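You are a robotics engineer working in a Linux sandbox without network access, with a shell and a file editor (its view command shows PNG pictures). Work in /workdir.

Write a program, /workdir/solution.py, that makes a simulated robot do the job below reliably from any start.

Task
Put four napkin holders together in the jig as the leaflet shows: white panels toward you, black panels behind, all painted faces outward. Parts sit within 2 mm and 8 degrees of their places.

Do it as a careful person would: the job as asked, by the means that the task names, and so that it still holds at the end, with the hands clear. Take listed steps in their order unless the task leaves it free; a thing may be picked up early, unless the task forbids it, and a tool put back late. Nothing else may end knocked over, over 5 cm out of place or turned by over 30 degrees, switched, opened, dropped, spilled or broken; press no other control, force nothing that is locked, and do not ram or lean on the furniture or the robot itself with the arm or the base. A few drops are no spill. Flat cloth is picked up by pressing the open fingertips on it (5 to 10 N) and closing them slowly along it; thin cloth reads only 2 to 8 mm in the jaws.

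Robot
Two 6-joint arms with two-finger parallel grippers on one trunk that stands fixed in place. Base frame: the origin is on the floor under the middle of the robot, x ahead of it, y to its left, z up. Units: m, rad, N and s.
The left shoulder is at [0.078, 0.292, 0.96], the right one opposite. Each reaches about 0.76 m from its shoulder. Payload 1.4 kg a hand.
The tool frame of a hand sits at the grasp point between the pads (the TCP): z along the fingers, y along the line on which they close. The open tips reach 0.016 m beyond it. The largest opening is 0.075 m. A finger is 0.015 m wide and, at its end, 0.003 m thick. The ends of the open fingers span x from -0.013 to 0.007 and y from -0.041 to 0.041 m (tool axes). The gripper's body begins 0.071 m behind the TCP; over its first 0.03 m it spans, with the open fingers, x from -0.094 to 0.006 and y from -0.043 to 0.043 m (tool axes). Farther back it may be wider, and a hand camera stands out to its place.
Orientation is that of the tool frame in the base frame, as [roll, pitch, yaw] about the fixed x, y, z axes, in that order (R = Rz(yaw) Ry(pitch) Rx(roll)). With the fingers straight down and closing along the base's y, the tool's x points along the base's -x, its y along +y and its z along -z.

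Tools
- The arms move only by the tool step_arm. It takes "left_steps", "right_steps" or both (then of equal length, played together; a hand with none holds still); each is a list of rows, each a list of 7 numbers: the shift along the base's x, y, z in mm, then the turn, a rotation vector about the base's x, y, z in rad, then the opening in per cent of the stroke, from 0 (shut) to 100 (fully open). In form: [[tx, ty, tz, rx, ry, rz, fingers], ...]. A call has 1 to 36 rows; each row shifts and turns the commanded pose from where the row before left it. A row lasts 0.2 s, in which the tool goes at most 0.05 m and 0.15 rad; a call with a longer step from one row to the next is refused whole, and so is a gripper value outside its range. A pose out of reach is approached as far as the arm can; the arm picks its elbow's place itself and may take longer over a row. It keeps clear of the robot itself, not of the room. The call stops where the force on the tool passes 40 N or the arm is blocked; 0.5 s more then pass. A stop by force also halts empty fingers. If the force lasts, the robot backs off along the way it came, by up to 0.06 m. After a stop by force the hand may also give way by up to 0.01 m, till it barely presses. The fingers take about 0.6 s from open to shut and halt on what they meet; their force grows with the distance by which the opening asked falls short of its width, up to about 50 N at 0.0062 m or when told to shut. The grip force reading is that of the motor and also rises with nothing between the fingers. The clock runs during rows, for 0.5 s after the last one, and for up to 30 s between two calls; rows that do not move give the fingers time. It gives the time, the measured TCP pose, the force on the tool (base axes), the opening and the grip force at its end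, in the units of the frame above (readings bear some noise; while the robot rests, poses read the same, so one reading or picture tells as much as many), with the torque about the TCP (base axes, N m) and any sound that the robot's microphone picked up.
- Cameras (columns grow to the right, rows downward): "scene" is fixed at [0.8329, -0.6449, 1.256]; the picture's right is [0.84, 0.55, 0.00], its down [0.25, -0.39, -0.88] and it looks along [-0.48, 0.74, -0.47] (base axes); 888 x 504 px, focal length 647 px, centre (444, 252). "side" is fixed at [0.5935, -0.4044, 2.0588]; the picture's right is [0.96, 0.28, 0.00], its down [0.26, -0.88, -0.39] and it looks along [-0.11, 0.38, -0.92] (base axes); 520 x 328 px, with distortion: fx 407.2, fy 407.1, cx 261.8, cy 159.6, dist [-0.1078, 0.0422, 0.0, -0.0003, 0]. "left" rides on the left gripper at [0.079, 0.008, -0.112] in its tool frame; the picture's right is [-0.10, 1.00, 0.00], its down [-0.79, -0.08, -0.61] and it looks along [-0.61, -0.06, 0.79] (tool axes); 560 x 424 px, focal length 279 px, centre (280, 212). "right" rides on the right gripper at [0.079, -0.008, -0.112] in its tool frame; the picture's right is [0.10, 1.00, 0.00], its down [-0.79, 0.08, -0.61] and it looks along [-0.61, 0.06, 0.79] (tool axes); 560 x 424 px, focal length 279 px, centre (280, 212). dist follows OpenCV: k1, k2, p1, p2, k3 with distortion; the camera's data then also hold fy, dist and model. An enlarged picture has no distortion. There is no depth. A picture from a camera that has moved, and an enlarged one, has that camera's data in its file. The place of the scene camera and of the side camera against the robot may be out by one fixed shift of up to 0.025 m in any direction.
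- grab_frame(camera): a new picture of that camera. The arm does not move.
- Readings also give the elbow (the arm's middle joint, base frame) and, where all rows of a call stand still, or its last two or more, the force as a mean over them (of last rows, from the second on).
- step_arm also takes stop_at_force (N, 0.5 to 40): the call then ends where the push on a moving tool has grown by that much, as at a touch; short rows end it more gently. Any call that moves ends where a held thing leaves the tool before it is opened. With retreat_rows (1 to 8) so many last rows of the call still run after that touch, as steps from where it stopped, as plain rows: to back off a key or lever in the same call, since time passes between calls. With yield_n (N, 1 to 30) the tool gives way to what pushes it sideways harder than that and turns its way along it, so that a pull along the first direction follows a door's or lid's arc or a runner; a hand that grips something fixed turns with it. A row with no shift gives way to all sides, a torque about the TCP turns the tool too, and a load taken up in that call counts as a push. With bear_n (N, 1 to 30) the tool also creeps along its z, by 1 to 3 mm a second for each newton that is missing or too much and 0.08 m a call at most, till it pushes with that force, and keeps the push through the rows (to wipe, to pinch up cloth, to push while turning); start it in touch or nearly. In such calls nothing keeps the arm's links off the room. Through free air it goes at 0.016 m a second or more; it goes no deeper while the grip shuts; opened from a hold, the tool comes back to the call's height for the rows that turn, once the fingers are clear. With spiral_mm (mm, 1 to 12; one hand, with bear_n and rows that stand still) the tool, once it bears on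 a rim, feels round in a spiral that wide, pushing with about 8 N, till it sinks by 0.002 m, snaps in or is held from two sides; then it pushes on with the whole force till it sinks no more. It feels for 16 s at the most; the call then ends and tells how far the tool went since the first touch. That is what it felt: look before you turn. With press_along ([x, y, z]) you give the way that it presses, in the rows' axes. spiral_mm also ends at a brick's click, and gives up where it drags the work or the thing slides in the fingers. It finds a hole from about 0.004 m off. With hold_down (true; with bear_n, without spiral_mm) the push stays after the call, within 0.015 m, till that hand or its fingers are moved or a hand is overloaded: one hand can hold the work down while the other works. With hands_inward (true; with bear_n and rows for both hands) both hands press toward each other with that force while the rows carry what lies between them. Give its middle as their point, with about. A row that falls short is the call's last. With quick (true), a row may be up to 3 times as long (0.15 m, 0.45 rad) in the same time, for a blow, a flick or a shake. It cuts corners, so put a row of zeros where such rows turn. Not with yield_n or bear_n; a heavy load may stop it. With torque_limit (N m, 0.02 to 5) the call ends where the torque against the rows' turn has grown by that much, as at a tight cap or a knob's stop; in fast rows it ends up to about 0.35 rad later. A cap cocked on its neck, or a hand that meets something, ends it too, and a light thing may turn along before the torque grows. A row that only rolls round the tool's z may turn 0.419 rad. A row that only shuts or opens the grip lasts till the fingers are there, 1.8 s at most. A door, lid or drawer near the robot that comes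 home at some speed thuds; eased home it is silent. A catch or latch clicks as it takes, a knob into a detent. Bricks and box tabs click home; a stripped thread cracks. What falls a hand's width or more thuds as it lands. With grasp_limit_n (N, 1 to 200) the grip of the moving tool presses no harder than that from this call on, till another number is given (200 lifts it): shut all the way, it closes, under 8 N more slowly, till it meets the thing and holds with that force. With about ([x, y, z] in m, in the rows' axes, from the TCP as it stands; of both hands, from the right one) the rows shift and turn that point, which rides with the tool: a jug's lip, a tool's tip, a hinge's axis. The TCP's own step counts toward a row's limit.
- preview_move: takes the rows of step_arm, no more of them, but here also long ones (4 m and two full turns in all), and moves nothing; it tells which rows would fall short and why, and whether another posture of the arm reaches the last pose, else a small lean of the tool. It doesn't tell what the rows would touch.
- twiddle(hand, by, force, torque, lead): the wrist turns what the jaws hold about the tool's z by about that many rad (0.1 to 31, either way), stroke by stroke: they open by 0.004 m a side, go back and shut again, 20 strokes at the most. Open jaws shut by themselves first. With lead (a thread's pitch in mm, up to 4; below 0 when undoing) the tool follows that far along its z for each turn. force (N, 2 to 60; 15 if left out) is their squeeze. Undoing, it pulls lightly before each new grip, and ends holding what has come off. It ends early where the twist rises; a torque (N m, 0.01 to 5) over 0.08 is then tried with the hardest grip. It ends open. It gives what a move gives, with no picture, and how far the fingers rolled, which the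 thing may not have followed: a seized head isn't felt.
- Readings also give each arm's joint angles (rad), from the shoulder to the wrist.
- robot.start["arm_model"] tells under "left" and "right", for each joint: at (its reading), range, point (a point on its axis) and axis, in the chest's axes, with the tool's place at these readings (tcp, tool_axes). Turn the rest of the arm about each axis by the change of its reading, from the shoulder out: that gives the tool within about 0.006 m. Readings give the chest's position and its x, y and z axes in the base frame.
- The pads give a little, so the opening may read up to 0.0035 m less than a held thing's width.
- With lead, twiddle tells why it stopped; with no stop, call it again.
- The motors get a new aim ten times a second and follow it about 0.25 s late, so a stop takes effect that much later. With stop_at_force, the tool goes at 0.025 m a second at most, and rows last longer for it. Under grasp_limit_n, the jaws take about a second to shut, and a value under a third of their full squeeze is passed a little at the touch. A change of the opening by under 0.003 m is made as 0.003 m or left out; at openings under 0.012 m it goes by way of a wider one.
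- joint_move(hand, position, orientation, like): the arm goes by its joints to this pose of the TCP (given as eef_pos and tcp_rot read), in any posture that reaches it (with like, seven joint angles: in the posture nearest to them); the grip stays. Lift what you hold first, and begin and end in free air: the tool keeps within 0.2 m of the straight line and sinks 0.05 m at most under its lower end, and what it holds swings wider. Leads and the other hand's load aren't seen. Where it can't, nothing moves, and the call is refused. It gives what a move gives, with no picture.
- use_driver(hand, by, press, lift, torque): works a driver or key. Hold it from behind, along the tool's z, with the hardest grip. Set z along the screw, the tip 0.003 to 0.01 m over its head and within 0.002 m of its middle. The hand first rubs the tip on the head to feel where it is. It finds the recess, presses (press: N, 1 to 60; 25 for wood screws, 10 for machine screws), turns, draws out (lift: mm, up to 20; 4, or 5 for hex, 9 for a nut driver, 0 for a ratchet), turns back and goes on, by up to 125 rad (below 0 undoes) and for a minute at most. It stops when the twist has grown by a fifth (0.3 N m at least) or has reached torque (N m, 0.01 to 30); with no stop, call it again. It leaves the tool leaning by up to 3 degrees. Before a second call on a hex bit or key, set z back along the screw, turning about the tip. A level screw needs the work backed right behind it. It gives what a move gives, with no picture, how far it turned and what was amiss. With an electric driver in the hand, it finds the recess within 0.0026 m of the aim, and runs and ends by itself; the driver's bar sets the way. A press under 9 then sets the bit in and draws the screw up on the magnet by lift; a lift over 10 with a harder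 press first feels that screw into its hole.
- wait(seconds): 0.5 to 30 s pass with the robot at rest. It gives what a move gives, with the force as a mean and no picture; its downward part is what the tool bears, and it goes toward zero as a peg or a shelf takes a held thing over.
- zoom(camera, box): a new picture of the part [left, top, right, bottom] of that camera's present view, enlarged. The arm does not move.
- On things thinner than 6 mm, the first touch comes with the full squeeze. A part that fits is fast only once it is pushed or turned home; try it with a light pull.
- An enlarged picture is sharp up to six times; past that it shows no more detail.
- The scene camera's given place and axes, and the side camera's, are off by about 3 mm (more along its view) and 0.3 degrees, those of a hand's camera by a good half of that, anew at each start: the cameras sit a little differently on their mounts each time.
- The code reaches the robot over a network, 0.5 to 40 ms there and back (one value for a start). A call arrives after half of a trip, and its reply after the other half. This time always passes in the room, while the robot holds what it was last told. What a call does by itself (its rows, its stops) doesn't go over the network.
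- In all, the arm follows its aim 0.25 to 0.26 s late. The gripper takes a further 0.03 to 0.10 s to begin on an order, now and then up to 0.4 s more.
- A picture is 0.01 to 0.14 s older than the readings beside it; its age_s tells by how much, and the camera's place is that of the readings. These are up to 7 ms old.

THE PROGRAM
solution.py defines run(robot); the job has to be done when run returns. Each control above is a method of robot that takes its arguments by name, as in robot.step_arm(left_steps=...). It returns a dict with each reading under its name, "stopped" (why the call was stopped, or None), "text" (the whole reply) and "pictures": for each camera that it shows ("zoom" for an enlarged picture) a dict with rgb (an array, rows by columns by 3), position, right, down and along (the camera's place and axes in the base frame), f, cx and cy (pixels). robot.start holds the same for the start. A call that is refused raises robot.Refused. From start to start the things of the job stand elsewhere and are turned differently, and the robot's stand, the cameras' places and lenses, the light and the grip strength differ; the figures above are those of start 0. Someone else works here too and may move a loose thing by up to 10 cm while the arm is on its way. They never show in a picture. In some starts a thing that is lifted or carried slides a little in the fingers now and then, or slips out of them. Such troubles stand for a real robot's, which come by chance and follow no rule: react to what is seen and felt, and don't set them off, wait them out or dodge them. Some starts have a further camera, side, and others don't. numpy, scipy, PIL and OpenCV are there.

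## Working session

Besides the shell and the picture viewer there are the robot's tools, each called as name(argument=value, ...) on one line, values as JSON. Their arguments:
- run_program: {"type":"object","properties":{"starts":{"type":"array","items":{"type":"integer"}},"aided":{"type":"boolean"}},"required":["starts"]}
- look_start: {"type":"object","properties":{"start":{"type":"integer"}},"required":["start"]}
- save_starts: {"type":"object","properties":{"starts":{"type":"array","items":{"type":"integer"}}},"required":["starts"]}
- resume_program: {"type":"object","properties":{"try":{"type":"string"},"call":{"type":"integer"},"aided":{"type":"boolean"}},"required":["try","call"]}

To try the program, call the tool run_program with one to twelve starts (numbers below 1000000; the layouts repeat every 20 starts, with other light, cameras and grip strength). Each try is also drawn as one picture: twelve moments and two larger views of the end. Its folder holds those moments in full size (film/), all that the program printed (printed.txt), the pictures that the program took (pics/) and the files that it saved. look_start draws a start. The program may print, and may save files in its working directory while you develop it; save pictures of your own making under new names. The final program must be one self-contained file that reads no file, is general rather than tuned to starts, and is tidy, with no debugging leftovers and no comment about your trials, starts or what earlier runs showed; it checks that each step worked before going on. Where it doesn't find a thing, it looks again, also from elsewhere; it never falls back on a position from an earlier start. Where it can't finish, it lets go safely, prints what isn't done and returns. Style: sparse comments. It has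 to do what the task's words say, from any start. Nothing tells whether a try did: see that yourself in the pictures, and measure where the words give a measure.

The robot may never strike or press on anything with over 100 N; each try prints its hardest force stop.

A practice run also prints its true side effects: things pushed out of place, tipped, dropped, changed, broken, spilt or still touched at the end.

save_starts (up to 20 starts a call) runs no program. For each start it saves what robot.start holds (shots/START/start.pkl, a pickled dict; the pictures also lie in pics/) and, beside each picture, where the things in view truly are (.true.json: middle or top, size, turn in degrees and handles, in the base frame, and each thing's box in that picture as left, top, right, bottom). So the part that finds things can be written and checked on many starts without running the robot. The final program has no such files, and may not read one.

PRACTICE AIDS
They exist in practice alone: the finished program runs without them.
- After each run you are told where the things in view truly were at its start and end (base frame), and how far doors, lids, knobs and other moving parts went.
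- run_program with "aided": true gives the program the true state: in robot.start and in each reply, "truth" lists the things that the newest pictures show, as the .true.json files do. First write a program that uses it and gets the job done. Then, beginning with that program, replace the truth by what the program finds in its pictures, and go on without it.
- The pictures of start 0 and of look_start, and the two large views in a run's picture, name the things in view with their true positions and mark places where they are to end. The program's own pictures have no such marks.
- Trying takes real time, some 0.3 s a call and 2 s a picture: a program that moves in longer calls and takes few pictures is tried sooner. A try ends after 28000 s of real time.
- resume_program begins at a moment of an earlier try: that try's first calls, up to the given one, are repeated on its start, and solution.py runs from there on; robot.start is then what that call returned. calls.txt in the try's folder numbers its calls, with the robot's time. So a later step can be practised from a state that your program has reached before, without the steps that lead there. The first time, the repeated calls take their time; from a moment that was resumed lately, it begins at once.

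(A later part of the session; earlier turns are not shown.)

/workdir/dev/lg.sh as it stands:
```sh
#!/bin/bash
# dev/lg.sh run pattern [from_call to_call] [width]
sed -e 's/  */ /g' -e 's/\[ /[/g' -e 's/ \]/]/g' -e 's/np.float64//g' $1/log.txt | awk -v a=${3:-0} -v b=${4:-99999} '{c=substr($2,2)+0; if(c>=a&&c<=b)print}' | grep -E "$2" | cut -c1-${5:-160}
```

```bash
cd /workdir && ls && wc -l parts/* && dev/lg.sh runs/042_start142 "STROKE|STOP|CHOOSE|DRAG" | head -80
```

```text
dev
parts
pics
runs
shots
solution.py
start0
tmp
v
    85 parts/a_head.py
   170 parts/b_shapes.py
   239 parts/c_vision.py
   360 parts/d_arm.py
   469 parts/e_cell.py
   392 parts/f_plan.py
   466 parts/g_job.py
  2181 total
 77.6 c26 CHOOSE base [425.67 -72.23 18.82 15.89 6.23 137.41] [(40.5)] None
 77.6 c26 DRAG base
 77.6 c26 STROKE right push [458.28 -61.21 20.07 -55.14 122.14 13.4] [-55.17 -63.34 0.] to [380.51 -94.67 8.01 2.32 -2.1 85.89]
 106.5 c33 CHOOSE base [422.7 -70.68 18.98 19.21 6.84 139.34] [(40.9)] None
 106.5 c33 DRAG base
 106.5 c33 STROKE right push [424.49 -38.87 29.81 -64.01 120.76 35.6] [-52.29 -65.74 0.] to [409.5 -118.31 5.5 -0. -0. -168.46]
 119.9 c37 CHOOSE base [429.15 -68.73 18.31 17.42 5.66 137.81] [(40.6)] None
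 119.9 c37 DRAG base
 119.9 c37 STROKE right push [378.86 -33.12 33.55 -57.03 124.83 16.77] [47.43 -42.97 -0.] to [470.91 -106.04 5.5 0. -0. 138.56]
 133.1 c41 CHOOSE base [424.73 -80.09 18.95 17.37 6.17 138.35] [(41.0)] None
 133.1 c41 DRAG base
 133.1 c41 STROKE right push [448.52 -64.37 22.34 61.36 142.78 44.49] [-53.85 -64.47 0.] to [379.94 -103.59 7.62 1.9 -2. 86.95]
 151.4 c46 CHOOSE base [430.39 -73.03 13.89 17.83 8. 137.97] [(40.0)] None
 151.4 c46 DRAG base
 151.4 c46 STROKE right push [376.01 -43.57 31.38 -50.69 132.14 16.04] [47.53 -42.86 -0.] to [475.13 -102.76 5.5 0. -0. 153.38]
 167.1 c51 CHOOSE base [424.27 -72.43 18.92 17.53 5.89 138.42] [(40.3)] None
 167.1 c51 DRAG base
 167.1 c51 STROKE right push [452.16 -132.97 17.57 3.8 144.75 26.23] [-47.89 42.46 0.] to [398.2 -32.21 17.33 -12.06 -8.45 109.49]
 199.9 c72 CHOOSE base [430.07 -41.94 17.3 15.48 8.77 121.46] [(41.5)] None
 199.9 c72 DRAG base
 199.9 c72 STROKE right push [404.54 11.38 30.41 -94.78 80.26 -9.4] [43.78 -71.69 -0.] to [445.05 -105.15 5.5 -0. -0. 86.88]
 219.8 c76 CHOOSE base [428.43 -48.45 18. 16.91 8.79 121.47] [(41.1)] None
 219.8 c76 DRAG base
 219.8 c76 STROKE right push [450.6 -111.79 16.71 -27.25 142.81 52.73] [-24.99 40.98 0.] to [412.3 -13.57 20.66 -16.22 -11.48 108.5]
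 236.1 c80 CHOOSE base [436.47 -36.53 16.57 14.53 7.41 120.93] [(41.6)] None
 236.1 c80 DRAG base
 236.1 c80 STROKE right push [403.59 12.95 31.53 -90.43 82.32 -13.89] [43.09 -72.11 -0.] to [463.16 -104.57 5.5 -0. 0. 102.69]
 251.3 c85 CHOOSE base [429.31 -43.02 18.01 15.31 8.37 121.34] [(40.3)] None
 251.3 c85 DRAG base
 251.3 c85 STROKE right push [397.97 6.74 30.06 -98.51 80.18 6.41] [43.61 -71.79 -0.] to [456.62 -110.87 5.5 0. 0. 103.28]
 264.5 c89 CHOOSE base [428.94 -52.17 17.8 16.95 8.81 121.97] [(45.4)] None
 264.5 c89 DRAG base
 264.5 c89 STROKE right push [386.54 -5.42 30.51 -77.13 106.36 10.76] [44.36 -71.33 -0.] to [469.9 -116.16 5.5 -0. 0. 123.32]
 276.8 c93 CHOOSE base [435.18 -52.14 17.86 16.28 7.68 122.39] [(40.4)] None
 276.8 c93 DRAG base
 276.8 c93 STROKE right push [379.65 -42.89 31.14 76.22 146.94 51.15] [29.8 20.19 -0.] to [446.9 -47.25 7.01 2.75 3.07 96.34]
 294.5 c98 CHOOSE base [430.21 -42.8 17.53 15.2 8.64 121.3] [(40.3)] None
 294.5 c98 DRAG base
 294.5 c98 STROKE right push [398.57 6.01 30.75 -99.67 77.93 -1.73] [43.58 -71.81 -0.] to [457.5 -110.67 5.5 -0. -0. 103.28]
 313.4 c103 CHOOSE base [429.23 -48.68 18.18 16.78 8.18 121.56] [(45.3)] None
 313.4 c103 DRAG base
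 313.4 c103 STROKE right push [377.81 -11.46 36.01 -117.82 74.79 -0.23] [43.82 -71.66 -0.] to [478.12 -88.51 5.5 0. 0. 158.73]
 329.3 c110 STOP stopped in row 3 (right hand): the force on the tool passed its limit at 40 N (the readings are from after the stop); the commanded pose is now
 330.8 c112 STOP stopped in row 2 (right hand): the force on the tool passed its limit at 40 N (the readings are from after the stop); the commanded pose is now
 348.0 c120 CHOOSE base [429.69 -42.36 17.89 14.92 9.11 121.15] [(47.7)] None
 348.0 c120 DRAG base
 348.0 c120 STROKE right push [372.98 -3.88 31.58 -85.8 101.84 1.11] [43.43 -71.9 -0.] to [478.4 -82.56 5.5 -0. -0. 158.26]
 386.3 c141 CHOOSE base [452.81 -55.36 14.47 12.29 6.97 122.71] [(49.7)] None
 386.3 c141 DRAG base
 386.3 c141 STROKE right push [419.52 -80.04 25.12 -116.4 70.52 17.84] [19.96 13.33 -0.] to [466.13 -46.5 5.5 0. -0. 122.42]
 412.9 c155 CHOOSE base [463.4 -48.29 12.82 1.65 2.6 119.2] [(54.3)] None
 412.9 c155 DRAG base
 412.9 c155 STROKE right push [471.19 -114.47 17.8 75.62 133.4 51.84] [-11.72 20.95 0.] to [458.01 -36.37 5.5 -0. -0. 107.84]
 449.6 c171 CHOOSE base [461.76 -30.6 7.33 2.44 1.3 112.79] [(41.1)] None
 449.6 c171 DRAG base
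 449.6 c171 STROKE right draw [451.59 -68. 23.82 -123.33 51.84 -2.14] [18.75 -106.36 0.] to [479.12 -129.08 5.5 0. -0. 112.78]
 485.9 c187 CHOOSE base [469. -131.09 5.44 -0.01 -0.02 115.91] [(44.7)] None
 485.9 c187 DRAG base
 485.9 c187 STROKE right draw [462.38 -164.64 23.65 -125.41 75.53 -2.29] [-101.49 -36.94 0.] to [375.03 -165.3 5.5 0. 0. 115.91]
 518.7 c202 CHOOSE base [357.25 -165.52 6.8 -1.64 0.71 107.21] [(-58.4)] ('right', array([-5.34, 0. , 12.49, 177.4 , -0. , 30.48]), array([1.58]))
```

```bash
cd /workdir && cat parts/f_plan.py
```

```text
# ---------------------------------------------------------------- choosing grips

HALF_TURN = rot("z", math.pi)
REGRIP = 20.0
UPRIGHT = 20 * DEG
STRIDE, GYRATION = 4 * MM, 30 * MM
FAR = 0.7


class Grips:
    """Tool poses in a part's frame, the width that they hold, and what speaks against each."""

    def __init__(self, poses, width, cost):
        self.poses, self.width, self.cost = poses, width, cost + np.zeros(len(poses))
        self.opening = min(width + 0.011, STROKE)

    def where(self, chosen):
        return Grips(self.poses[chosen], self.width, self.cost[chosen])

    def best(self, extra, count):
        """The cheapest few, once this is added to their cost."""
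        total = self.cost + extra
        return Grips(self.poses, self.width, total).where(np.argsort(total)[:min(count, np.isfinite(total).sum())])


def edge_grips(top, width, depth, places):
    """Across a lying part whose upper face has the frame top, with the fingertips this deep."""
    along, tilt, cant, veer, flip = grid(np.array(places) * MM, np.arange(-58.5, 59, 6.5) * DEG,
                                         np.array([0, 9, -9]) * DEG, np.array([0, 8, -8]) * DEG, [0, math.pi])
    height = -depth + 6.3 * MM * abs(np.sin(tilt)) - 0.44 * width * abs(np.sin(cant))
    poses = shift(along, 0, height) @ rot("z", veer) @ rot("x", cant) @ rot("z", flip) @ rot("y", math.pi + tilt)
    grips = Grips(top @ poses @ shift(z=-0.016), width, tilt ** 2 + 20 * abs(along) + 8 * abs(cant) + 10 * abs(veer))
    return grips.where((veer == 0) | (abs(tilt) > 0.7) & (abs(along) > 0.03))


def face_grips():
    """On the faces of a panel, from all round its rim."""
    rim = np.array([(x, z) for x in (-38, -26, -13, 0, 13, 26, 38) for z in (11, 57)]
                   + [(x, z) for x in (-38, 38) for z in (26, 42)]
                   + [(x, z) for x in (-49, -45, 45, 49) for z in (52, 58)]) * MM
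    spot, tilt, flip = grid(range(len(rim)), np.arange(-180, 180, 7.5) * DEG, [0, math.pi])
    x, z = rim[spot.astype(int)].T
    poses = shift(x, 0, z) @ rot("y", math.pi + tilt) @ rot("z", flip)
    tips, roots = (abs(carry(poses, [[0, 0, depth]])[:, 0] - [0, 0, 0.0344]) for depth in (0.016, -0.024))
    fits = (tips[:, 0] < 0.044) & (tips[:, 2] < 0.028) & ((roots[:, 0] > 0.05) | (roots[:, 2] > 0.0344))
    return Grips(poses, 0.003, 0.5 * tilt ** 2 + 15 * abs(x) + 5000 * np.maximum(abs(x) - 0.04, 0)).where(fits)


GRIPS = {"base": [edge_grips(top, 0.05, 0.0047, [0, 4, -4, 15, -15, 28, -28, 36, -36, 42, -42, 46, -46]) for top in FACES["base"]],
         "white": [face_grips()] + [edge_grips(top, 0.069, 0.0027, [0, 6, -6]) for top in FACES["white"]]}
GRIPS["black"] = GRIPS["white"]


class Place:
    """Where a part belongs: a pocket of the jig, or a pair of slots in the base that lies in a pocket."""

    def __init__(self, name, kind, T, pocket=None):
        self.name, self.kind, self.local, self.pocket = name, kind, T, pocket
        self.part, self.rightings = None, 0

    @property
    def T(self):
        if self.pocket is None:
            return self.local
        return (self.pocket.part.T if self.pocket.part else self.pocket.local) @ self.local

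    def variants(self):
        return [self.T, self.T @ HALF_TURN] if self.kind == "base" else [self.T]


def rise(kind):
    """How far a part is lifted before it travels."""
    return 0.045 if kind == "base" else 0.095


def leans(part, grips):
    return grips.width < 0.01 and part.top[2, 2] > 0.1


def approach(part, grips, back):
    """Tool poses this far back from grips: the jaws come from above, but slide along the faces of a part that leans."""
    tools = part.T @ grips.poses
    return tools @ shift(z=-back) if leans(part, grips) else shift(z=back) @ tools


def held(arm):
    return Grips(arm.grasp[None], arm.width, 0)


def effort(arm, tools, opening, lift, bodies, slack=0, stretch=False):
    """Cost of working at each tool pose and rising from it; infinite where the arm cannot. Slack trims the margins."""
    q = arm.joints(shift(z=np.array([0, 0.15, 0.5, 1]) * lift)[:, None] @ tools)
    margin = leeway(q, stretch).min(0) + 0.05 * slack
    able = np.flatnonzero(margin > 0)
    for level in q:
        if len(able):
            able = able[arm.room(level[able], bodies, opening) > -(0.4 + 1.5 * slack) * MM]
    cost = np.full(len(tools), np.inf)
    # The robot's own guard halts a hand that comes close to the trunk.
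    cramped = 25 * MM - clearance(carry(tools[able], PALM_SKIN), 0, [arm.cell.trunk()], 25 * MM)
    cost[able] = 0.15 / (margin[able] + 0.05) + 150 * cramped
    return cost


def blindness(arm, tools, cost, part, bodies):
    """These costs of tool poses at a lying part, raised where other things hide the part from the hand's camera."""
    able = np.flatnonzero(np.isfinite(cost))
    marks = carry(part.top, grid((-1, 0, 1), (-1, 1), 0).T * part.half)
    eyes = (shift(z=0.02) @ tools[able] @ arm.mount)[:, None, :3, 3]
    lines = np.linspace(marks, eyes, 24, axis=2)[:, :, 2:-4].reshape(-1, 18, 3)
    hidden = clearance(lines, 3 * MM, bodies, 1 * MM).reshape(-1, len(marks)) < 0
    return cost + np.bincount(able, 30 * hidden.mean(1) ** 2, len(cost))


def apart(holding, grips):
    """The room that each grip leaves to a hand that holds the part, also on its way in."""
    first = Body(finger_solids(min(holding.width + 0.021, STROKE)) + PALM, shift(z=1) @ holding.poses[0])
    points, margins = hand_skin(min(grips.width + 0.023, STROKE))
    tools = shift(z=1) @ grips.poses
    return np.min([clearance(carry(tools @ shift(z=-back), points), margins + 4 * MM, [first])
                   for back in (0, 0.02, 0.045)], axis=0)


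def relief(points, bodies):
    """How high the bodies stand at these points, as seen from far above."""
    view = View(dict(rgb=np.zeros((1, 1, 3)), f=100, cx=0.5, cy=0.5, position=(0, 0, 100),
                     right=(1, 0, 0), down=(0, -1, 0), along=(0, 0, -1)))
    return 100 - view.cast(points[..., :2] * [1, -1], bodies)[0]


def track(part, spot, way):
    """Level poses of a part's top, stride by stride, as a fingertip goes this way from a spot. Pushed off its middle, it turns."""
    poses = [part.level() @ inv(part.T) @ part.top]
    inward = way @ poses[0][:3, :3]
    for stride in range(50):
        normal = poses[-1][:3, :3] @ inward
        lever = np.cross(spot + stride * STRIDE * way - poses[-1][:3, 3], normal)[2]
        if abs(lever) > abs(inward[[1, 0, 2]]) @ part.half:
            break
        turn = STRIDE * (normal @ way) / (GYRATION ** 2 + lever ** 2)
        poses.append(nudged(poses[-1], turn * np.r_[GYRATION ** 2 * normal, 0, 0, lever]))
    return np.array(poses)


def shoves(part):
    """Spots on the upright sides of a part, each with the way into it and tool poses from which the shut fingertips push."""
    count, middle = 30000, part.top @ shift(z=-part.half[2])
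    heading, tilt, roll, depth = random.uniform((-math.pi, 0, -math.pi, 0), (math.pi, 1.1, math.pi, 7 * MM), (count, 4)).T
    tools = rot("z", heading) @ rot("y", math.pi - tilt) @ rot("z", roll)
    ends = carry(tools, np.vstack([solid.corners for solid in finger_solids(0)[::3]]))
    for side in np.vstack([np.eye(3), -np.eye(3)]):
        way = -middle[:3, :3] @ side * [1, 1, 0]
        if norm(way) < 0.7:
            continue
        way /= norm(way)
        front = ends[np.arange(count), (ends @ (way - [0, 0, 1.4])).argmax(1)]
        flanks = ends - front[:, None]
        overhang = (flanks @ way / np.maximum(flanks[..., 2], 3 * MM)).max(1)
        starts = -front - np.outer(5 * MM + overhang * (depth + part.half[2]), way) - np.outer(depth, [0, 0, 1])
        along = np.eye(3)[abs(np.cross(way, [0, 0, 1]) @ middle[:3, :3]).argmax()]
        for aside in (0, 0.35, -0.35, 0.7, -0.7):
            spot = carry(middle, (side + aside * along) * part.half)
            cost = tilt ** 2 + 6 * overhang ** 2 + 3 * abs(aside) + 1000 * (7 * MM - depth)
            yield Grips(shift(*(spot + starts).T) @ tools, 0, cost).where(overhang < 1.2), spot, [way]


class Planner:
    def __init__(self, cell):
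        self.cell, self.failures = cell, 0

    def surroundings(self, *without):
        return self.cell.scene(*without) + [self.cell.trunk()]

    def picking(self, arm, part, grips, slack=0):
        lift, bodies = rise(part.kind), self.surroundings(part)
        cost = effort(arm, part.T @ grips.poses, grips.opening, lift, bodies, slack, stretch=grips.width > 0.01)
        for back in (0.03, 0.06) if leans(part, grips) else ():
            cost += effort(arm, approach(part, grips, back), grips.opening, 0, bodies, slack)
        return cost if grips.width < 0.01 else blindness(arm, part.T @ grips.poses, cost, part, bodies)

    def placing(self, arm, part, grips, place, slack=0):
        """Cost of setting a part in its place with each grip, for each way round."""
        cost = np.full((len(place.variants()), len(grips.poses)), np.inf)
        steady = ((abs(grips.poses[:, 0, 3]) < 0.031 + 0.005 * slack) & (grips.poses[:, 2, 2] < -0.6 + 0.06 * slack)
                  & (abs(grips.poses[:, 1, 1]) > 0.9))
        bodies = self.surroundings(part)
        for row, T in zip(cost, place.variants()):
            row[steady] = effort(arm, T @ grips.poses[steady], grips.opening - 0.003, rise(part.kind), bodies, slack)
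        return cost

    def setters(self, arm, part, place, count):
        """The best grips with which this arm can set a part in its place."""
        grips = GRIPS[part.kind][0]
        return grips.best(self.placing(arm, part, grips, place).min(0), count)

    def righting(self, place):
        """The arm and the tool pose for taking hold of a panel in its place, near where a hand is now."""
        options = []
        for arm in self.cell.arms:
            grips = GRIPS[place.kind][0]
            cost = grips.cost + self.placing(arm, place.part, grips, place, slack=1)[0]
            for k in np.flatnonzero(np.isfinite(cost)):
                tool = place.T @ grips.poses[k]
                options.append((cost[k] + 30 * amiss(arm.tool, shift(z=0.045) @ tool), arm, tool))
        if not options:
            raise Setback(f"the {place.name} {place.kind} panel leans out of reach")
        return min(options, key=lambda option: option[0])[1:]

    @staticmethod
    def covers(part, place):
        """Whether a loose part is in the way of a place."""
        column = np.vstack([carry(shift(z=z) @ place.T, SKINS[place.kind]) for z in (0, 0.006, 0.012)])
        return clearance(column[None], 0, [part])[0] < 3 * MM

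    def open_places(self, part, places):
        others = [other for other in self.cell.loose() if other is not part]
        return [place for place in places if not any(self.covers(other, place) for other in others)]

    def onward(self, arm, part, grips, places):
        """Cost of getting a part from each grip of this arm into one of the places."""
        if part.kind == "base" and grips.poses[0, 2, 2] < 0:
            cost = np.full(len(grips.poses), REGRIP)
        else:
            own = any(len(self.setters(arm, part, place, 1).poses) for place in places)
            cost = np.full(len(grips.poses), (2 if own else 3) * REGRIP)
            for place in places:
                final = self.setters(arm.other, part, place, 6)
                for k in range(len(final.poses)):
                    spare = apart(final.where([k]), grips)
                    cost = np.minimum(cost, np.where(spare > 3 * MM, REGRIP + final.cost[k] - 100 * spare + 2, np.inf))
        for place in self.open_places(part, places):
            cost = np.minimum(cost, self.placing(arm, part, grips, place).min(0))
        return cost

    def fetch(self, part, places, slack=0):
        """The cheapest way to pick a part up, as an arm and a grip, or None."""
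        options = []
        for arm, grips in itertools.product(self.cell.arms, GRIPS[part.kind]):
            grips = grips.best(self.picking(arm, part, grips, slack), 400)
            if len(grips.poses):
                whim = random.uniform(0, 1.5 * self.failures + 1e-9, len(grips.poses))
                options.append((arm, grips.best(self.onward(arm, part, grips, places) + whim, 1)))
        return min(options, key=lambda option: option[1].cost[0], default=None)

    def resting_spot(self, arm, pockets):
        """A tool pose that lays the held base on free table, whence it can be taken to a pocket."""
        part, bodies = arm.load, self.surroundings()
        x, y, yaw = grid(np.arange(-0.42, 0.43, 0.03), np.arange(-0.16, 0.17, 0.025), np.arange(0, 360, 15) * DEG)
        spots = shift(x, y, 0.0055) @ rot("z", yaw)
        rim = carry(spots, part.skin * [1, 1, 0] + [0, 0, 0.004])
        spots = spots[(rim[..., 1].min(1) > TABLE_EDGE) & (clearance(rim, 0, bodies) > 9 * MM)]
        closing = arm.grasp[:3, 1] * np.sign(arm.grasp[1, 1])
        grasp = rot("x", -math.atan2(closing[2], closing[1])) @ arm.grasp
        points, margins = hand_skin(0.061)
        lowest = min((carry(grasp, points)[:, 2] - margins).min(), carry(grasp, arm.cargo)[:, 2].min())
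        grasp = shift(z=-0.005 - lowest) @ grasp
        cost = effort(arm, spots @ grasp, 0.061, 0.045, bodies)
        spots, cost = spots[np.isfinite(cost)], cost[np.isfinite(cost)]
        onward = 3 * REGRIP + 100 * norm(spots[:, :2, 3] - (self.cell.rig.floor() @ shift(0.4))[:2, 3], axis=1)
        for taker, pocket in itertools.product(self.cell.arms, pockets):
            grips = self.setters(taker, part, pocket, 4)
            for grip, extra in zip(grips.poses, grips.cost):
                onward = np.minimum(onward, effort(taker, spots @ grip, grips.opening + 0.008, 0.045, bodies) + extra)
        if not len(spots):
            raise Setback("no free spot to lay a base on")
        return spots[np.argmin(cost + onward)] @ grasp

    def meeting(self, giver, places):
        """Where the giver should hold its part out, and the grip with which the other hand takes it."""
        taker, part, bodies = giver.other, giver.load, self.surroundings()
        grips = GRIPS[part.kind][0]
        spare = apart(held(giver), grips)
        grips = grips.best(np.where(spare > 0, -100 * spare, np.inf), 600)
        grips = grips.best(self.onward(taker, part, grips, places), 600)
        ways = shift(z=np.array([0, -0.05]))
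        for count in (30, 60, 60, 150, 600):
            chosen = grips.where(grips.cost < grips.cost[:1] + REGRIP / 2) if count < 600 else grips
            chosen = chosen.best(random.uniform(0, count / 100, len(chosen.cost)), count)
            poses = shift(*carry(self.cell.rig.floor(), random.uniform((0.28, -0.2, 0.88), (0.52, 0.2, 1.05), (20000, 3))).T)
            poses[:, :3, :3] = Rotation.random(len(poses), random).as_matrix()
            poses = poses[poses[:, 1, 3] > TABLE_EDGE + 0.05]
            q = giver.joints(poses @ giver.grasp @ ways[:, None])
            keep = np.flatnonzero(leeway(q).min(0) > 0.15)[:60000 // count]
            poses, own, q = poses[keep], leeway(q[:, keep]).min(0), q[0, keep]
            reach = taker.joints(poses[:, None] @ chosen.poses @ ways[:, None, None])
            other = leeway(reach).min(0)
            cost = (0.3 / own + abs(q - giver.q) @ LEVERS + 6 * poses[:, 2, 3])[:, None] + chosen.cost
            cost = np.where(other > 0.1, cost + 0.3 / np.maximum(other, 0.1), np.inf)
            for i, k in zip(*np.unravel_index(np.argsort(cost, axis=None)[:min(150, np.isfinite(cost).sum())], cost.shape)):
                if (giver.room(q[i, None], bodies, cargo=giver.cargo)[0] > TRANSIT
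                        and taker.room(reach[:, i, k], bodies + giver.bodies(q[i])[1:]).min() > 1.5 * TRANSIT):
                    return q[i], chosen.where([k])
        raise Setback("the hands find no way to meet")

    def dumping(self, arm):
        """A tool pose that brings the held part down onto free table, as flat as may be."""
        x, y, heading, tilt, roll = random.uniform((-0.4, -0.15, -3.2, 0, -3.2), (0.4, 0.15, 3.2, 1, 3.2), (4000, 5)).T
        tools = shift(x, y) @ rot("z", heading) @ rot("y", math.pi - tilt) @ rot("z", roll)
        tools[:, 2, 3] = 2 * MM - carry(tools, arm.cargo)[..., 2].min(1)
        cargo, bodies = carry(tools, arm.cargo), self.surroundings()
        free = (clearance(cargo * [1, 1, 0] + [0, 0, 0.01], 0, bodies) > 9 * MM) & (cargo[..., 1].min(1) > TABLE_EDGE)
        cost = effort(arm, tools[free], arm.width + 0.009, 0.045, bodies) + 100 * cargo[free, :, 2].max(1)
        if not np.isfinite(cost).any():
            raise Setback("no free spot to lay a part on")
        return tools[free][np.argmin(cost)]

    def draws(self, part):
        """Tool poses from which the shut fingertips can draw a lying part along by its face.

        Upright fingertips hold by friction. Slanted ones slide, so they start beside a slot and hook a corner into it.
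        """
        count = 100000
        hook = (random.uniform(size=count) < 0.95) & (part.kind == "base")
        heading, roll = random.uniform(-math.pi, math.pi, (2, count))
        tilt = np.where(hook, random.uniform(0.5, 1.1, count), random.uniform(-UPRIGHT, UPRIGHT, count))
        tools = rot("z", heading) @ rot("y", math.pi - tilt) @ rot("z", roll * hook)
        tips = carry(tools, grid((-0.0055, 0.0055), (-0.003, 0.003), (0.016, 0.01)).T)
        weight = np.exp((tips[..., 2].min(1, keepdims=True) - tips[..., 2]) / (0.2 * MM))
        lowest = np.einsum("nk,nkc->nc", weight / weight.sum(1, keepdims=True), tips)
        flanks = tips - lowest[:, None]
        blunt = (abs(flanks[..., :2]) * [0.25, 0.4] - flanks[..., 2:]).max((1, 2)) > 0.1 * MM
        spots = random.uniform(-1, 1, (count, 3)) * (part.half - 10 * MM) * [1, 1, 0]
        spots[hook] = np.sign(spots[hook]) * [0.028, 0.015, 0]
        tools[:, :3, 3] = spots - lowest
        under = carry(part.top, part.underside)
        gaps = np.minimum(clearance(under[:, None], 0, self.surroundings(part)), under[:, 2] - under[:, 2].min())
        borne = part.underside[gaps < 2.5 * MM, None, :2] + grid((-MM, MM), (-MM, MM)).T
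        sides = ConvexHull(borne.reshape(-1, 2)).equations
        overhang = np.maximum((spots[:, :2] @ sides[:, :2].T + sides[:, 2]).max(1) + 3 * MM, 0)
        cost = tilt ** 2 + 20 * norm(spots, axis=1) + 600 * overhang
        return Grips(shift(z=0.002) @ part.top @ tools, 0, cost).where(~(hook & blunt))

    def slides(self, part, spot, way):
        """The poses in which a part comes to rest along its track, up to shortly before anything blocks it."""
        levels, thickness, tops = track(part, spot, way), 2 * part.half[2], []
        grounds = carry(levels, part.underside)
        grounds[..., 2] = relief(grounds, self.cell.scene(part))
        for level, ground in zip(levels, grounds):
            blocked = tops and carry(inv(tops[-1]), ground)[:, 2].max() > 2.4 * MM - thickness
            if blocked or level[1, 3] < TABLE_EDGE + 0.025 or abs(level[0, 3]) > TABLE_END:
                break
            planes = ConvexHull(np.vstack([ground, [*level[:2, 3], -1]]) - level[:3, 3]).equations
            planes = planes[planes[:, 2] > 0.1]
            *normal, offset = planes[np.argmax(planes[:, 3] / planes[:, 2])]
            tops.append(nudged(level, np.r_[0, 0, (thickness - offset) / normal[2], np.cross([0, 0, 1], normal)]))
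        return [top @ inv(part.top) @ part.T for top in tops[:-2]]

    def prospect(self, part, T):
        """What it would cost to go on with a part that lay at T."""
        start, grips = part.T, GRIPS[part.kind][0]
        part.T = T
        ease = np.sort(np.concatenate([grips.cost + self.picking(arm, part, grips) for arm in self.cell.arms]))
        slots = carry(part.top, grid((-0.028, 0.028), (-0.02, 0.02), 0).T)
        distance = min(norm((slots - (self.cell.rig.floor() @ arm.root)[:3, 3])[:, :2], axis=1).min() for arm in self.cell.arms)
        stranded = 100 * distance + 200 * (distance > FAR or not part.on_table) + 5000 * max(distance - FAR, 0)
        cost = min(ease[12] + 800 * (1 - part.top[2, 2]), stranded)
        part.T = start
        return cost

    def coaxing(self, part):
        """How to slide a part towards where it can be gripped.

        Gives the arm, the tool's first pose, its shift, whether it pushes at a side, and where the part should end.
        """
        bodies, now, best, most = self.surroundings(part), self.prospect(part, part.T), None, -np.inf
        # The fingertips seldom hold on the face of a part that does not lie flat on the table.
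        strokes = [(*stroke, True, 0.7) for stroke in shoves(part)]
        if part.top[2, 2] > 0.8:
            ways = rot("z", np.arange(18) * 20 * DEG)[:, :3, 0]
            strokes.append((self.draws(part), part.top[:3, 3], ways, False, 0.9 if part.on_table else 0.15))
        for (tools, spot, ways, pushes, chance), arm in itertools.product(sorted(strokes, key=lambda s: -s[-1]), self.cell.arms):
            chance *= random.uniform() ** min(self.failures / 8, 1)
            if chance * now <= most:
                continue
            tools = tools.best(np.where(leeway(arm.joints(tools.poses), stretch=True) > 0, 0, np.inf), 2000)
            cost = effort(arm, tools.poses, 0, 0.03, bodies + [part] * pushes, stretch=True)
            tools = tools.best(blindness(arm, tools.poses, cost, part, bodies), 60)
            for way in ways if len(tools.poses) else ():
                able = tools
                for stride, end in enumerate(self.slides(part, spot, way)):
                    slide = (stride + 2) * STRIDE * way
                    q = arm.joints(shift(*slide) @ able.poses)
                    able = able.where((leeway(q, stretch=True) > 0) & (arm.room(q, bodies, 0) > -0.4 * MM))
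                    gain = chance * now - 0.5 * able.cost.min(initial=np.inf) - 20 * norm(slide)
                    if gain <= most:
                        break
                    if stride in ((4, 7, 10, 14, 19) if pushes else (7, 12, 18, 25, 35, 47)):
                        gain -= chance * self.prospect(part, end)
                        if gain > most:
                            best, most = (arm, able.poses[0], slide, pushes, end), gain
        return best
```

```bash
cd /workdir && cat parts/g_job.py
```

```text
# ---------------------------------------------------------------- the job

LEAN, PLAY = 2.5 * DEG, spread(0.5, (3, 0.5, 0.5))


def squared(part, grasp):
    """A grasp as the closed jaws make it: on the part's middle plane and square to it."""
    axis = np.eye(3)[abs(grasp[:3, 1]).argmax()]
    middle = (part.solids[0].low + part.solids[0].high) / 2
    closing = grasp[:3, 1] * np.sign(grasp[:3, 1] @ axis)
    return nudged(grasp, np.r_[axis * (middle - grasp[:3, 3]), np.cross(closing, axis)])


def sits(part, place):
    limits = np.repeat([MM, DEG], 3) * ((2.5, 2.5, 2, 12, 2, 2) if place.pocket else (1.8, 1.8, 1.4, 1.8, 1.4, 1.6))
    return any(np.all(abs(gap(T, part.T)) < limits) for T in place.variants())


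def lean(place):
    return abs(gap(place.T, place.part.T)[3])


class Job:
    def __init__(self, robot):
        self.cell = Cell(robot)
        self.plan = Planner(self.cell)
        rows = [[Place(f"{row} {side}", "base", shift(x, y, 0.0175)) for side, x in (("left", -0.064), ("right", 0.064))]
                for row, y in (("back", 0.046), ("front", -0.046))]
        slots = [("black", shift(y=0.02) @ HALF_TURN), ("white", shift(y=-0.02))]
        # The leaflet's order: all bases, then row by row from the back, black before white.
        self.steps = [rows[0] + rows[1]] + [[Place(pocket.name, kind, T, pocket) for pocket in row]
                                            for row in rows for kind, T in slots]
        self.places = [place for step in self.steps for place in step]
        self.walls = [place for place in self.places if place.pocket]
        self.fumbles = 0

    # -- taking

    def sight(self, arm, part, needed=False):
        """Find a part again from close by. Unless that is needed, it may be hidden."""
        view = arm.shoot(arm.frame(carry(part.T, part.corners), 190))
        priors = [spread((0.5, 0.3, 0.2), (1, 0.2, 0.3))] if part.racked else [spread(2, 3), spread(6, 7)]
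        seen = self.cell.refit(part, [view], priors)
        if seen is False or needed and not seen:
            self.cell.lose(part)
        return view

    def arrive(self, arm, part, tool, opening):
        """Go to a tool pose near a part, and tell whether the part lies as expected."""
        planned = part.T
        arm.other.park()
        arm.grip(opening)
        arm.travel(arm.joints(tool))
        if not arm.locate().placed and part.racked:
            raise Setback("the rack is not to be made out")
        self.cell.ground(part, self.sight(arm, part, needed=part.top[2, 2] > 0.8))
        return amiss(planned, part.T) < 5 * MM

    def clasp(self, arm, part, width):
        before = arm.asked
        arm.grip(0)
        if not max(width - 0.0045, 1.2 * MM) < arm.opening < width + 0.003:
            arm.grip(before)
            raise Setback(f"the {arm.side} hand did not get the {part.kind} part")
        arm.load, arm.width, arm.grasp = part, width, squared(part, inv(part.T) @ arm.tool)
        part.racked = False
        self.cell.sync()

    def pick(self, arm, part, grip):
        lift, bodies = rise(part.kind), self.plan.surroundings(part)
        for opening in np.minimum(grip.opening + np.array([0.009, 0.004, 0]), STROKE):
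            if np.isfinite(effort(arm, part.T @ grip.poses, opening, lift, bodies, stretch=True)[0]):
                break
        by_faces = grip.width < 0.01

        def tool(back):
            return approach(part, grip, back)[0]

        def look():
            return arm.locate() if by_faces else self.sight(arm, part)

        if not self.arrive(arm, part, tool(0.06 if leans(part, grip) else lift), opening):
            return
        arm.steer(lambda: tool(0.04 if by_faces else 0.016), look, 2 * MM)
        arm.steer(lambda: tool(0), look, 1.5 * MM, 3, pace=5 * MM, stop_at_force=28)
        if amiss(arm.tool, tool(0)) > 5.5 * MM:
            arm.balk(arm.joints(tool(0)))
        self.clasp(arm, part, grip.width)
        start = arm.tool
        arm.move(shift(z=0.024 if by_faces else 0.018) @ start, pace=4 * MM)
        arm.move(shift(z=lift) @ start)

    def drag(self, part):
        """Slide a part over the table with the shut fingertips, at its side or on its face."""
        way = self.plan.coaxing(part)
        if way is None:
            raise Setback(f"a {part.kind} part lies out of reach")
        arm, touch, slide, pushes, end = way
        grip = inv(part.T) @ touch
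        log("   STROKE", arm.side, "push" if pushes else "draw", six(touch), slide / MM, "to", six(end))
        if not self.arrive(arm, part, shift(z=0.03) @ touch, 0):
            return
        for height in (0.012, 0.001) if pushes else (0.003,):
            arm.steer(lambda: shift(z=height) @ part.T @ grip, lambda: self.sight(arm, part), 1.8 * MM, stop_at_force=28)
        way = [arm.tool]
        if not pushes:
            tip = inv(part.top) @ part.T @ grip @ shift(z=0.016)
            hooks = -tip[2, 2] < math.cos(UPRIGHT) - 0.01
            way.append(shift(z=(part.T @ grip - arm.tool)[2, 3] - (0.011 if hooks else 0.005)) @ arm.tool)
            way.append(shift(*part.top[:3, 1] * np.sign(tip[1, 3]) * 0.012 * hooks) @ way[-1])
        way.append(shift(*slide) @ way[-1])
        arm.follow(way + [shift(z=0.015) @ way[-1]], 4 * MM, stop_at_force=28)
        arm.move(shift(z=0.03) @ arm.tool)
        part.T = end
        self.cell.forget(part)
        self.plan.failures += 0.5

    # -- holding

    def gauge(self, arm, views):
        """Correct the held part's pose in the hand from pictures."""
        slides = [spread((2, 0.5, 2), (0.6, 2, 0.6), arm.tool), spread((8, 3, 8), (3, 10, 3), arm.tool)]
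        pads = arm.tool @ shift(z=0.01)
        swivels = pads @ rot("y", np.array([22, -22, 44, -44, 66, -66, 88, -88]) * DEG) @ inv(pads) @ arm.load.T
        if not self.cell.refit(arm.load, views, slides, swivels):
            raise Setback(f"the {arm.load.kind} part is not to be made out in the hand")
        arm.grasp = inv(arm.load.T) @ arm.tool

    @staticmethod
    def release(arm):
        start, arm.load = arm.tool, None
        arm.grip(arm.width + 0.009)
        arm.move(shift(z=0.045) @ start, pace=8 * MM)

    def lay_down(self, arm, tool):
        arm.other.park()
        arm.travel(arm.joints(shift(z=0.045) @ tool))
        arm.locate()
        arm.steer(lambda: tool, arm.locate, 1.5 * MM, 3, pace=6 * MM, stop_at_force=20)
        self.release(arm)

    def discard(self, arm):
        part = arm.load
        self.lay_down(arm, self.plan.dumping(arm))
        self.cell.forget(part)

    def hand_over(self, giver, places):
        taker, part = giver.other, giver.load
        q, grip = self.plan.meeting(giver, places)
        taker.park()
        giver.travel(q)
        giver.locate()
        taker.grip(grip.width + 0.023)

        def tool(back):
            return part.T @ grip.poses[0] @ shift(z=-back)

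        # The taker sees the part edge on as it closes in, so it has a look at the face beforehand.
        face = part.T @ FACES[part.kind][0]
        towards = (tool(0.05) @ taker.mount - face)[:3, 3]
        towards /= norm(towards)
        normal = face[:3, 2] * np.sign(face[:3, 2] @ (towards + [0, 0, 1]))
        facing = towards + 0.8 * normal + [0, 0, 0.4]
        taker.face([face[:3, 3] + 0.006 * normal], span=(0.17, 0.24), facing=facing)
        self.gauge(giver, [taker.shoot(taker.frame(carry(part.T, part.corners), 190))])
        taker.travel(taker.joints(tool(0.05)))
        taker.steer(lambda: tool(0.035), None, 3 * MM)
        try:
            taker.steer(lambda: tool(0), None, 2 * MM, 3, pace=6 * MM, stop_at_force=20)
            self.clasp(taker, part, grip.width)
        except Setback:
            taker.move(tool(0.05), pace=8 * MM)
            raise
        giver.load = None
        giver.grip(giver.width + 0.021)
        giver.move(giver.tool @ shift(z=-0.05), pace=8 * MM)

    # -- setting in

    def lay_in(self, arm, home, look):
        """Dip one corner of a base into its pocket, then lay it flat against the end wall and the side wall in turn."""
        signs = np.array([(1, 1, 0), (1, -1, 0), (-1, 1, 0), (-1, -1, 0)])
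        corners = signs * [0.05, 0.025, 0] - [0, 0, 0.0055]
        pivots = shift(*corners.T)
        edges = home @ pivots @ rot("x", -7 * DEG * signs[:, 1]) @ inv(pivots)
        dips = edges @ pivots @ rot("y", 3.5 * DEG * signs[:, 0]) @ inv(pivots)
        cost = effort(arm, shift(z=0.006) @ dips @ arm.grasp, 0.05, 0.01, self.plan.surroundings(), slack=1)
        k = np.argmin(cost + random.uniform(0, 0.2, 4))
        dip, edge = dips[k], edges[k]

        def tool(T, along, across, up=1.2):
            return shift(*(home[:3, :3] @ (signs[k] * [along, across, 0]) + [0, 0, up]) * MM) @ T @ arm.grasp

        def heights():
            return (carry(arm.load.T, corners) - carry(home, corners))[:, 2]

        arm.steer(lambda: tool(dip, -3, -3, 7), look, 3 * MM, 2)
        for _ in range(3):
            arm.move(tool(dip, -3, -3), pace=2.5 * MM)
            look()
            if heights()[k] < 2.5 * MM:
                break
        # It hovers meanwhile: pressed down, it would not slide, and pressed sideways, it would not sink.
        arm.follow([arm.tool, tool(dip, 4, -3), tool(edge, 3.5, -3), tool(edge, 0, -2), tool(edge, 0, 4),
                    tool(home, 0, 3.5), tool(home, 0, 0, 0), tool(home, 0, 0, -3)], 2 * MM)
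        look()
        return heights().max() < 2.4 * MM

    @staticmethod
    def slot_in(arm, place, look):
        """Lower a panel's tabs into their slots; where they land beside them, lift, correct and lower again."""
        def tool(height):
            return shift(z=height) @ place.T @ arm.grasp

        arm.steer(lambda: tool(0.008), look, 1.6 * MM, 3)
        way = [arm.tool]
        for _ in range(6):
            step = damped(gap(arm.load.T, place.T)) * [1, 1, 0, 1, 1, 1]
            above = nudged(way[-1], step) if len(way) > 1 else nudged(arm.tool, step)
            depth = 0.011 if len(way) > 1 else (arm.load.T - place.T)[2, 3] + 0.0025
            arm.follow(way + [above, shift(z=-depth) @ above], 1.8 * MM)
            look()
            log("   LAND", gap(place.T, arm.load.T) * U)
            if (arm.load.T - place.T)[2, 3] > 7.5 * MM:
                return False
            if (arm.load.T - place.T)[2, 3] < 3 * MM:
                for _ in range(3):
                    if carry(inv(place.T) @ arm.load.T, [[-0.04, 0, 0], [0.04, 0, 0]])[:, 2].max() < 1 * MM:
                        return True
                    arm.move(shift(z=-0.002) @ tool(0), pace=1 * MM)
                    look()
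                return False
            way = [arm.tool, shift(z=0.011) @ arm.tool]
        return False

    def insert(self, arm, place):
        cell, part, helper = self.cell, arm.load, arm.other
        way = np.argmin(self.plan.placing(arm, part, held(arm), place, slack=1))

        def tool(height):
            return shift(z=height) @ place.variants()[way] @ arm.grasp

        helper.park()
        arm.travel(arm.joints(tool(rise(part.kind))))
        arm.locate()
        around = carry(place.T, grid((-0.06, 0.06), (-0.03, 0.03), (-0.005, 0.02)).T)
        if place.pocket:
            arm.move(tool(0.03))
            helper.face(carry(place.T, grid((-0.04, 0, 0.04), 0, 0.004).T), span=(0.16, 0.24),
                        facing=(0, -0.82, 0.57), bodies=arm.bodies(arm.joints(tool(0))))

        def second_view():
            return [helper.locate(helper.frame(np.vstack([around, carry(part.T, part.corners)])))] if place.pocket else []

        def look():
            views = [arm.locate(arm.frame(around, 260))] + second_view()
            if not any(view.placed for view in views):
                raise Setback("the jig is not to be made out")
            if place.pocket:
                cell.refit(place.pocket.part, views, [spread((0.3, 0.3, 0.02), (0.02, 0.02, 0.3))])
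            self.gauge(arm, views)
            log("   LOOK err", gap(place.variants()[way], part.T) * U)
            return views

        for _ in range(4):
            self.verify(look())
            if not np.isfinite(self.plan.placing(arm, part, held(arm), place, slack=1.5)[way, 0]):
                raise Setback(f"the {part.kind} part lies badly in the hand")
            arm.steer(lambda: tool(0.014), look, 4 * MM)
            if self.slot_in(arm, place, look) if place.pocket else self.lay_in(arm, place.variants()[way], look):
                break
            arm.move(shift(z=0.016) @ arm.tool, pace=5 * MM)
        else:
            raise Setback(f"the {part.kind} part does not go in")
        self.release(arm)
        cell.wait(1.5)
        views = [arm.locate(arm.frame(around, 260))] + second_view()
        if not cell.refit(part, views, [PLAY if place.pocket else spread(1, 1.5), spread(5, 6)]):
            cell.lose(part)
        log("   FINAL err", gap(place.variants()[way], part.T) * U)
        if not sits(part, place):
            raise Setback(f"the {part.kind} part does not sit")
        if not place.pocket:
            part.T = part.T @ HALF_TURN if way else part.T
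            part.T = nudged(place.T, gap(place.T, part.T) * [1, 1, 0, 0, 0, 1])
        place.part, part.seat, self.plan.failures = part, place, 0
        arm.barred, helper.barred = [], []
        self.verify(views, place)
        self.steady(place)

    # -- keeping the panels up

    def verify(self, views, *known):
        """Check on the panels that stand; open the place of one that the pictures show to have left it."""
        views = [view for view in views if view.placed]
        for place in self.walls[::-1]:
            part = place.part
            if part and views and place not in known:
                seen = self.cell.refit(part, views, [PLAY])
                log("   VERIFY", place.kind, place.name, seen, gap(place.T, part.T) * U)
                if seen is False or not sits(part, place):
                    place.part = part.seat = None
                    self.cell.lose(part)

    def right(self, place):
        """The slots leave a panel room to lean; taking hold of it from above sets it upright."""
        place.rightings += 1
        arm, tool = self.plan.righting(place)
        raised = shift(z=0.045) @ tool
        if arm.room(arm.joints(np.array([tool, raised])), arm.other.bodies()).min() < TRANSIT:
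            arm.other.park()
        arm.grip(0.021)
        arm.travel(arm.joints(raised))
        arm.steer(lambda: raised, arm.locate, 2 * MM)
        arm.steer(lambda: shift(z=0.002) @ tool, arm.locate, 1.5 * MM, 2, pace=6 * MM, stop_at_force=20)
        arm.grip(0)
        arm.width, place.part.T = 0.003, place.T
        arm.move(shift(z=-0.002) @ arm.tool)
        self.release(arm)
        self.cell.wait(1.5)
        self.verify([arm.locate(arm.frame(carry(place.T, grid((-0.06, 0.06), (-0.045, 0.045), (0, 0.04)).T), 260))])

    def steady(self, touched=None):
        """Set upright the panels that lean, the worst first; True if there was none."""
        for count in itertools.count():
            leaning = [place for place in self.walls if place.part and place.rightings < 12
                       and lean(place) > LEAN * (0.6 if place is touched else 1)]
            if not leaning:
                return count == 0
            touched = max(leaning, key=lean)
            self.right(touched)

    # -- the whole

    def deliver(self, arm):
        """Set the held part in; where this grip is unfit or has failed twice, change it."""
        part, plan = arm.load, self.plan
        places = plan.open_places(part, self.due(part.kind))
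        if not places or self.fumbles >= 5:
            return self.discard(arm)
        if arm.width > 0.01:
            with contextlib.suppress(Setback):
                self.gauge(arm, [arm.shoot(arm.frame(carry(part.T, part.corners)))])
        costs = [plan.placing(arm, part, held(arm), place, slack=1).min() for place in places]
        log("HOLD", arm.side, six(arm.grasp), np.array(costs))
        if np.isfinite(costs).any() and self.fumbles != 2:
            return self.insert(arm, places[np.argmin(costs)])
        if part.kind == "base" and arm.grasp[2, 2] < 0:
            return self.lay_down(arm, plan.resting_spot(arm, [pocket for pocket in self.steps[0] if not pocket.part]))
        return self.hand_over(arm, places)

    def choose(self, places):
        """Pick up the most fitting part for one of these places, or make one fit to be picked up."""
        cell, plan, kind, options = self.cell, self.plan, places[0].kind, []
        for part in cell.loose(kind):
            way = plan.fetch(part, places)
            if not way and part.top[2, 2] < 0.8:
                way = plan.fetch(part, places, slack=1) or plan.fetch(part, places, slack=2.5)
            if not way and part.racked:
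                continue
            cost = way[1].cost[0] if way else 5 * REGRIP + random.uniform(0, 1 + 10 * plan.failures)
            cost -= 6 * REGRIP * any(plan.covers(part, place) for place in places) + 3 * REGRIP * (not part.racked)
            # Far black panels go first, while the hand can lean over the jig; near white ones while places are many.
            options.append((cost + {"base": 0, "black": -2000, "white": 100}[kind] * part.T[1, 3], part, way))
        if not options:
            raise Setback(f"the {kind} parts are out of reach")
        _, part, way = min(options, key=lambda option: option[0])
        log("CHOOSE", kind, six(part.T), [round(o[0], 1) for o in options], way and (way[0].side, six(way[1].poses[0]), way[1].cost))
        if way:
            self.pick(way[0], part, way[1])
        else:
            self.drag(part)

    def inspect(self):
        """Look the holders over from both sides; True if nothing has to be put right."""
        views = []
        for arm in self.cell.nearest_arms(np.zeros(3))[::-1]:
            arm.other.park()
            side = -0.45 if arm.side == "left" else 0.45
            try:
                arm.face([[0, 0, 0.1]], span=(0.2, 0.28), facing=(side, -0.45, 0.77))
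            except Setback:
                continue
            views.append(arm.locate(arm.frame(grid((-0.13, 0.13), (-0.09, 0.09), (0, 0.09)).T)))
        if not any(view.placed for view in views):
            raise Setback("the holders are not to be made out")
        self.verify(views)
        return self.steady()

    def withdraw(self):
        """Let go of what has tumbled in the jaws, and lift the hands that are down among things."""
        for arm in self.cell.arms:
            if not arm.load and not arm.asked and arm.opening > 1.5 * MM:
                arm.grip(0.03)
            if arm.room(arm.q[None], self.cell.scene(), cargo=arm.cargo)[0] < TRANSIT:
                arm.move(shift(z=0.045) @ arm.tool, pace=8 * MM)

    def due(self, kind=None):
        """The open places of the first step that is not held up by a stray part of another kind."""
        steps = [[place for place in step if not place.part and kind in (None, place.kind)] for step in self.steps]
        for places in filter(None, steps):
            strays = [part for part in self.cell.loose() if part.kind != places[0].kind]
            if not places[0].pocket or not any(self.plan.covers(part, place) for part in strays for place in places):
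                return places
        return next(filter(None, steps), [])

    def recover(self):
        """Find the missing parts. A panel that turns out to stand in its place stays there."""
        places = [place for place in self.places if not place.part]
        self.cell.search(RACKS + [(place.kind, place.T) for place in places])
        for place in places:
            for part in self.cell.loose(place.kind):
                if place.pocket and sits(part, place):
                    place.part, part.seat = part, place

    def advance(self):
        """Do what comes next; True once all is done and checked."""
        holder = next((arm for arm in self.cell.arms if arm.load), None)
        if self.cell.missing():
            self.recover()
        elif holder:
            self.deliver(holder)
        elif self.due():
            self.choose(self.due())
        else:
            return self.inspect()
        return False

    def work(self):
        for _ in range(250):
            try:
                if self.plan.failures:
                    self.withdraw()
                if self.advance():
                    return
                self.fumbles = 0
            except (Setback, self.cell.robot.Refused) as reason:
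                log("SETBACK", reason)
                self.plan.failures += 1
                self.fumbles += 1
                if self.plan.failures > 16:
                    raise
        raise Setback("the work makes no headway")

    def leave(self):
        """Lay down whatever is still held, and take the hands clear."""
        for arm in sorted(self.cell.arms, key=lambda arm: arm.load is not None) * 2:
            with contextlib.suppress(Setback, self.cell.robot.Refused):
                self.withdraw()
                if arm.load:
                    self.discard(arm)
                arm.park()


def run(robot):
    job = Job(robot)
    try:
        job.cell.survey()
        job.work()
    except Exception as reason:
        print(f"Stopped: {reason}.")
    if job.cell.rig:
        job.leave()
    undone = [f"{place.name} {place.kind}" for place in job.places if not place.part or lean(place) > LEAN]
    print(f"Not done: {', '.join(undone)}." if undone else "The four napkin holders are put together.")
```

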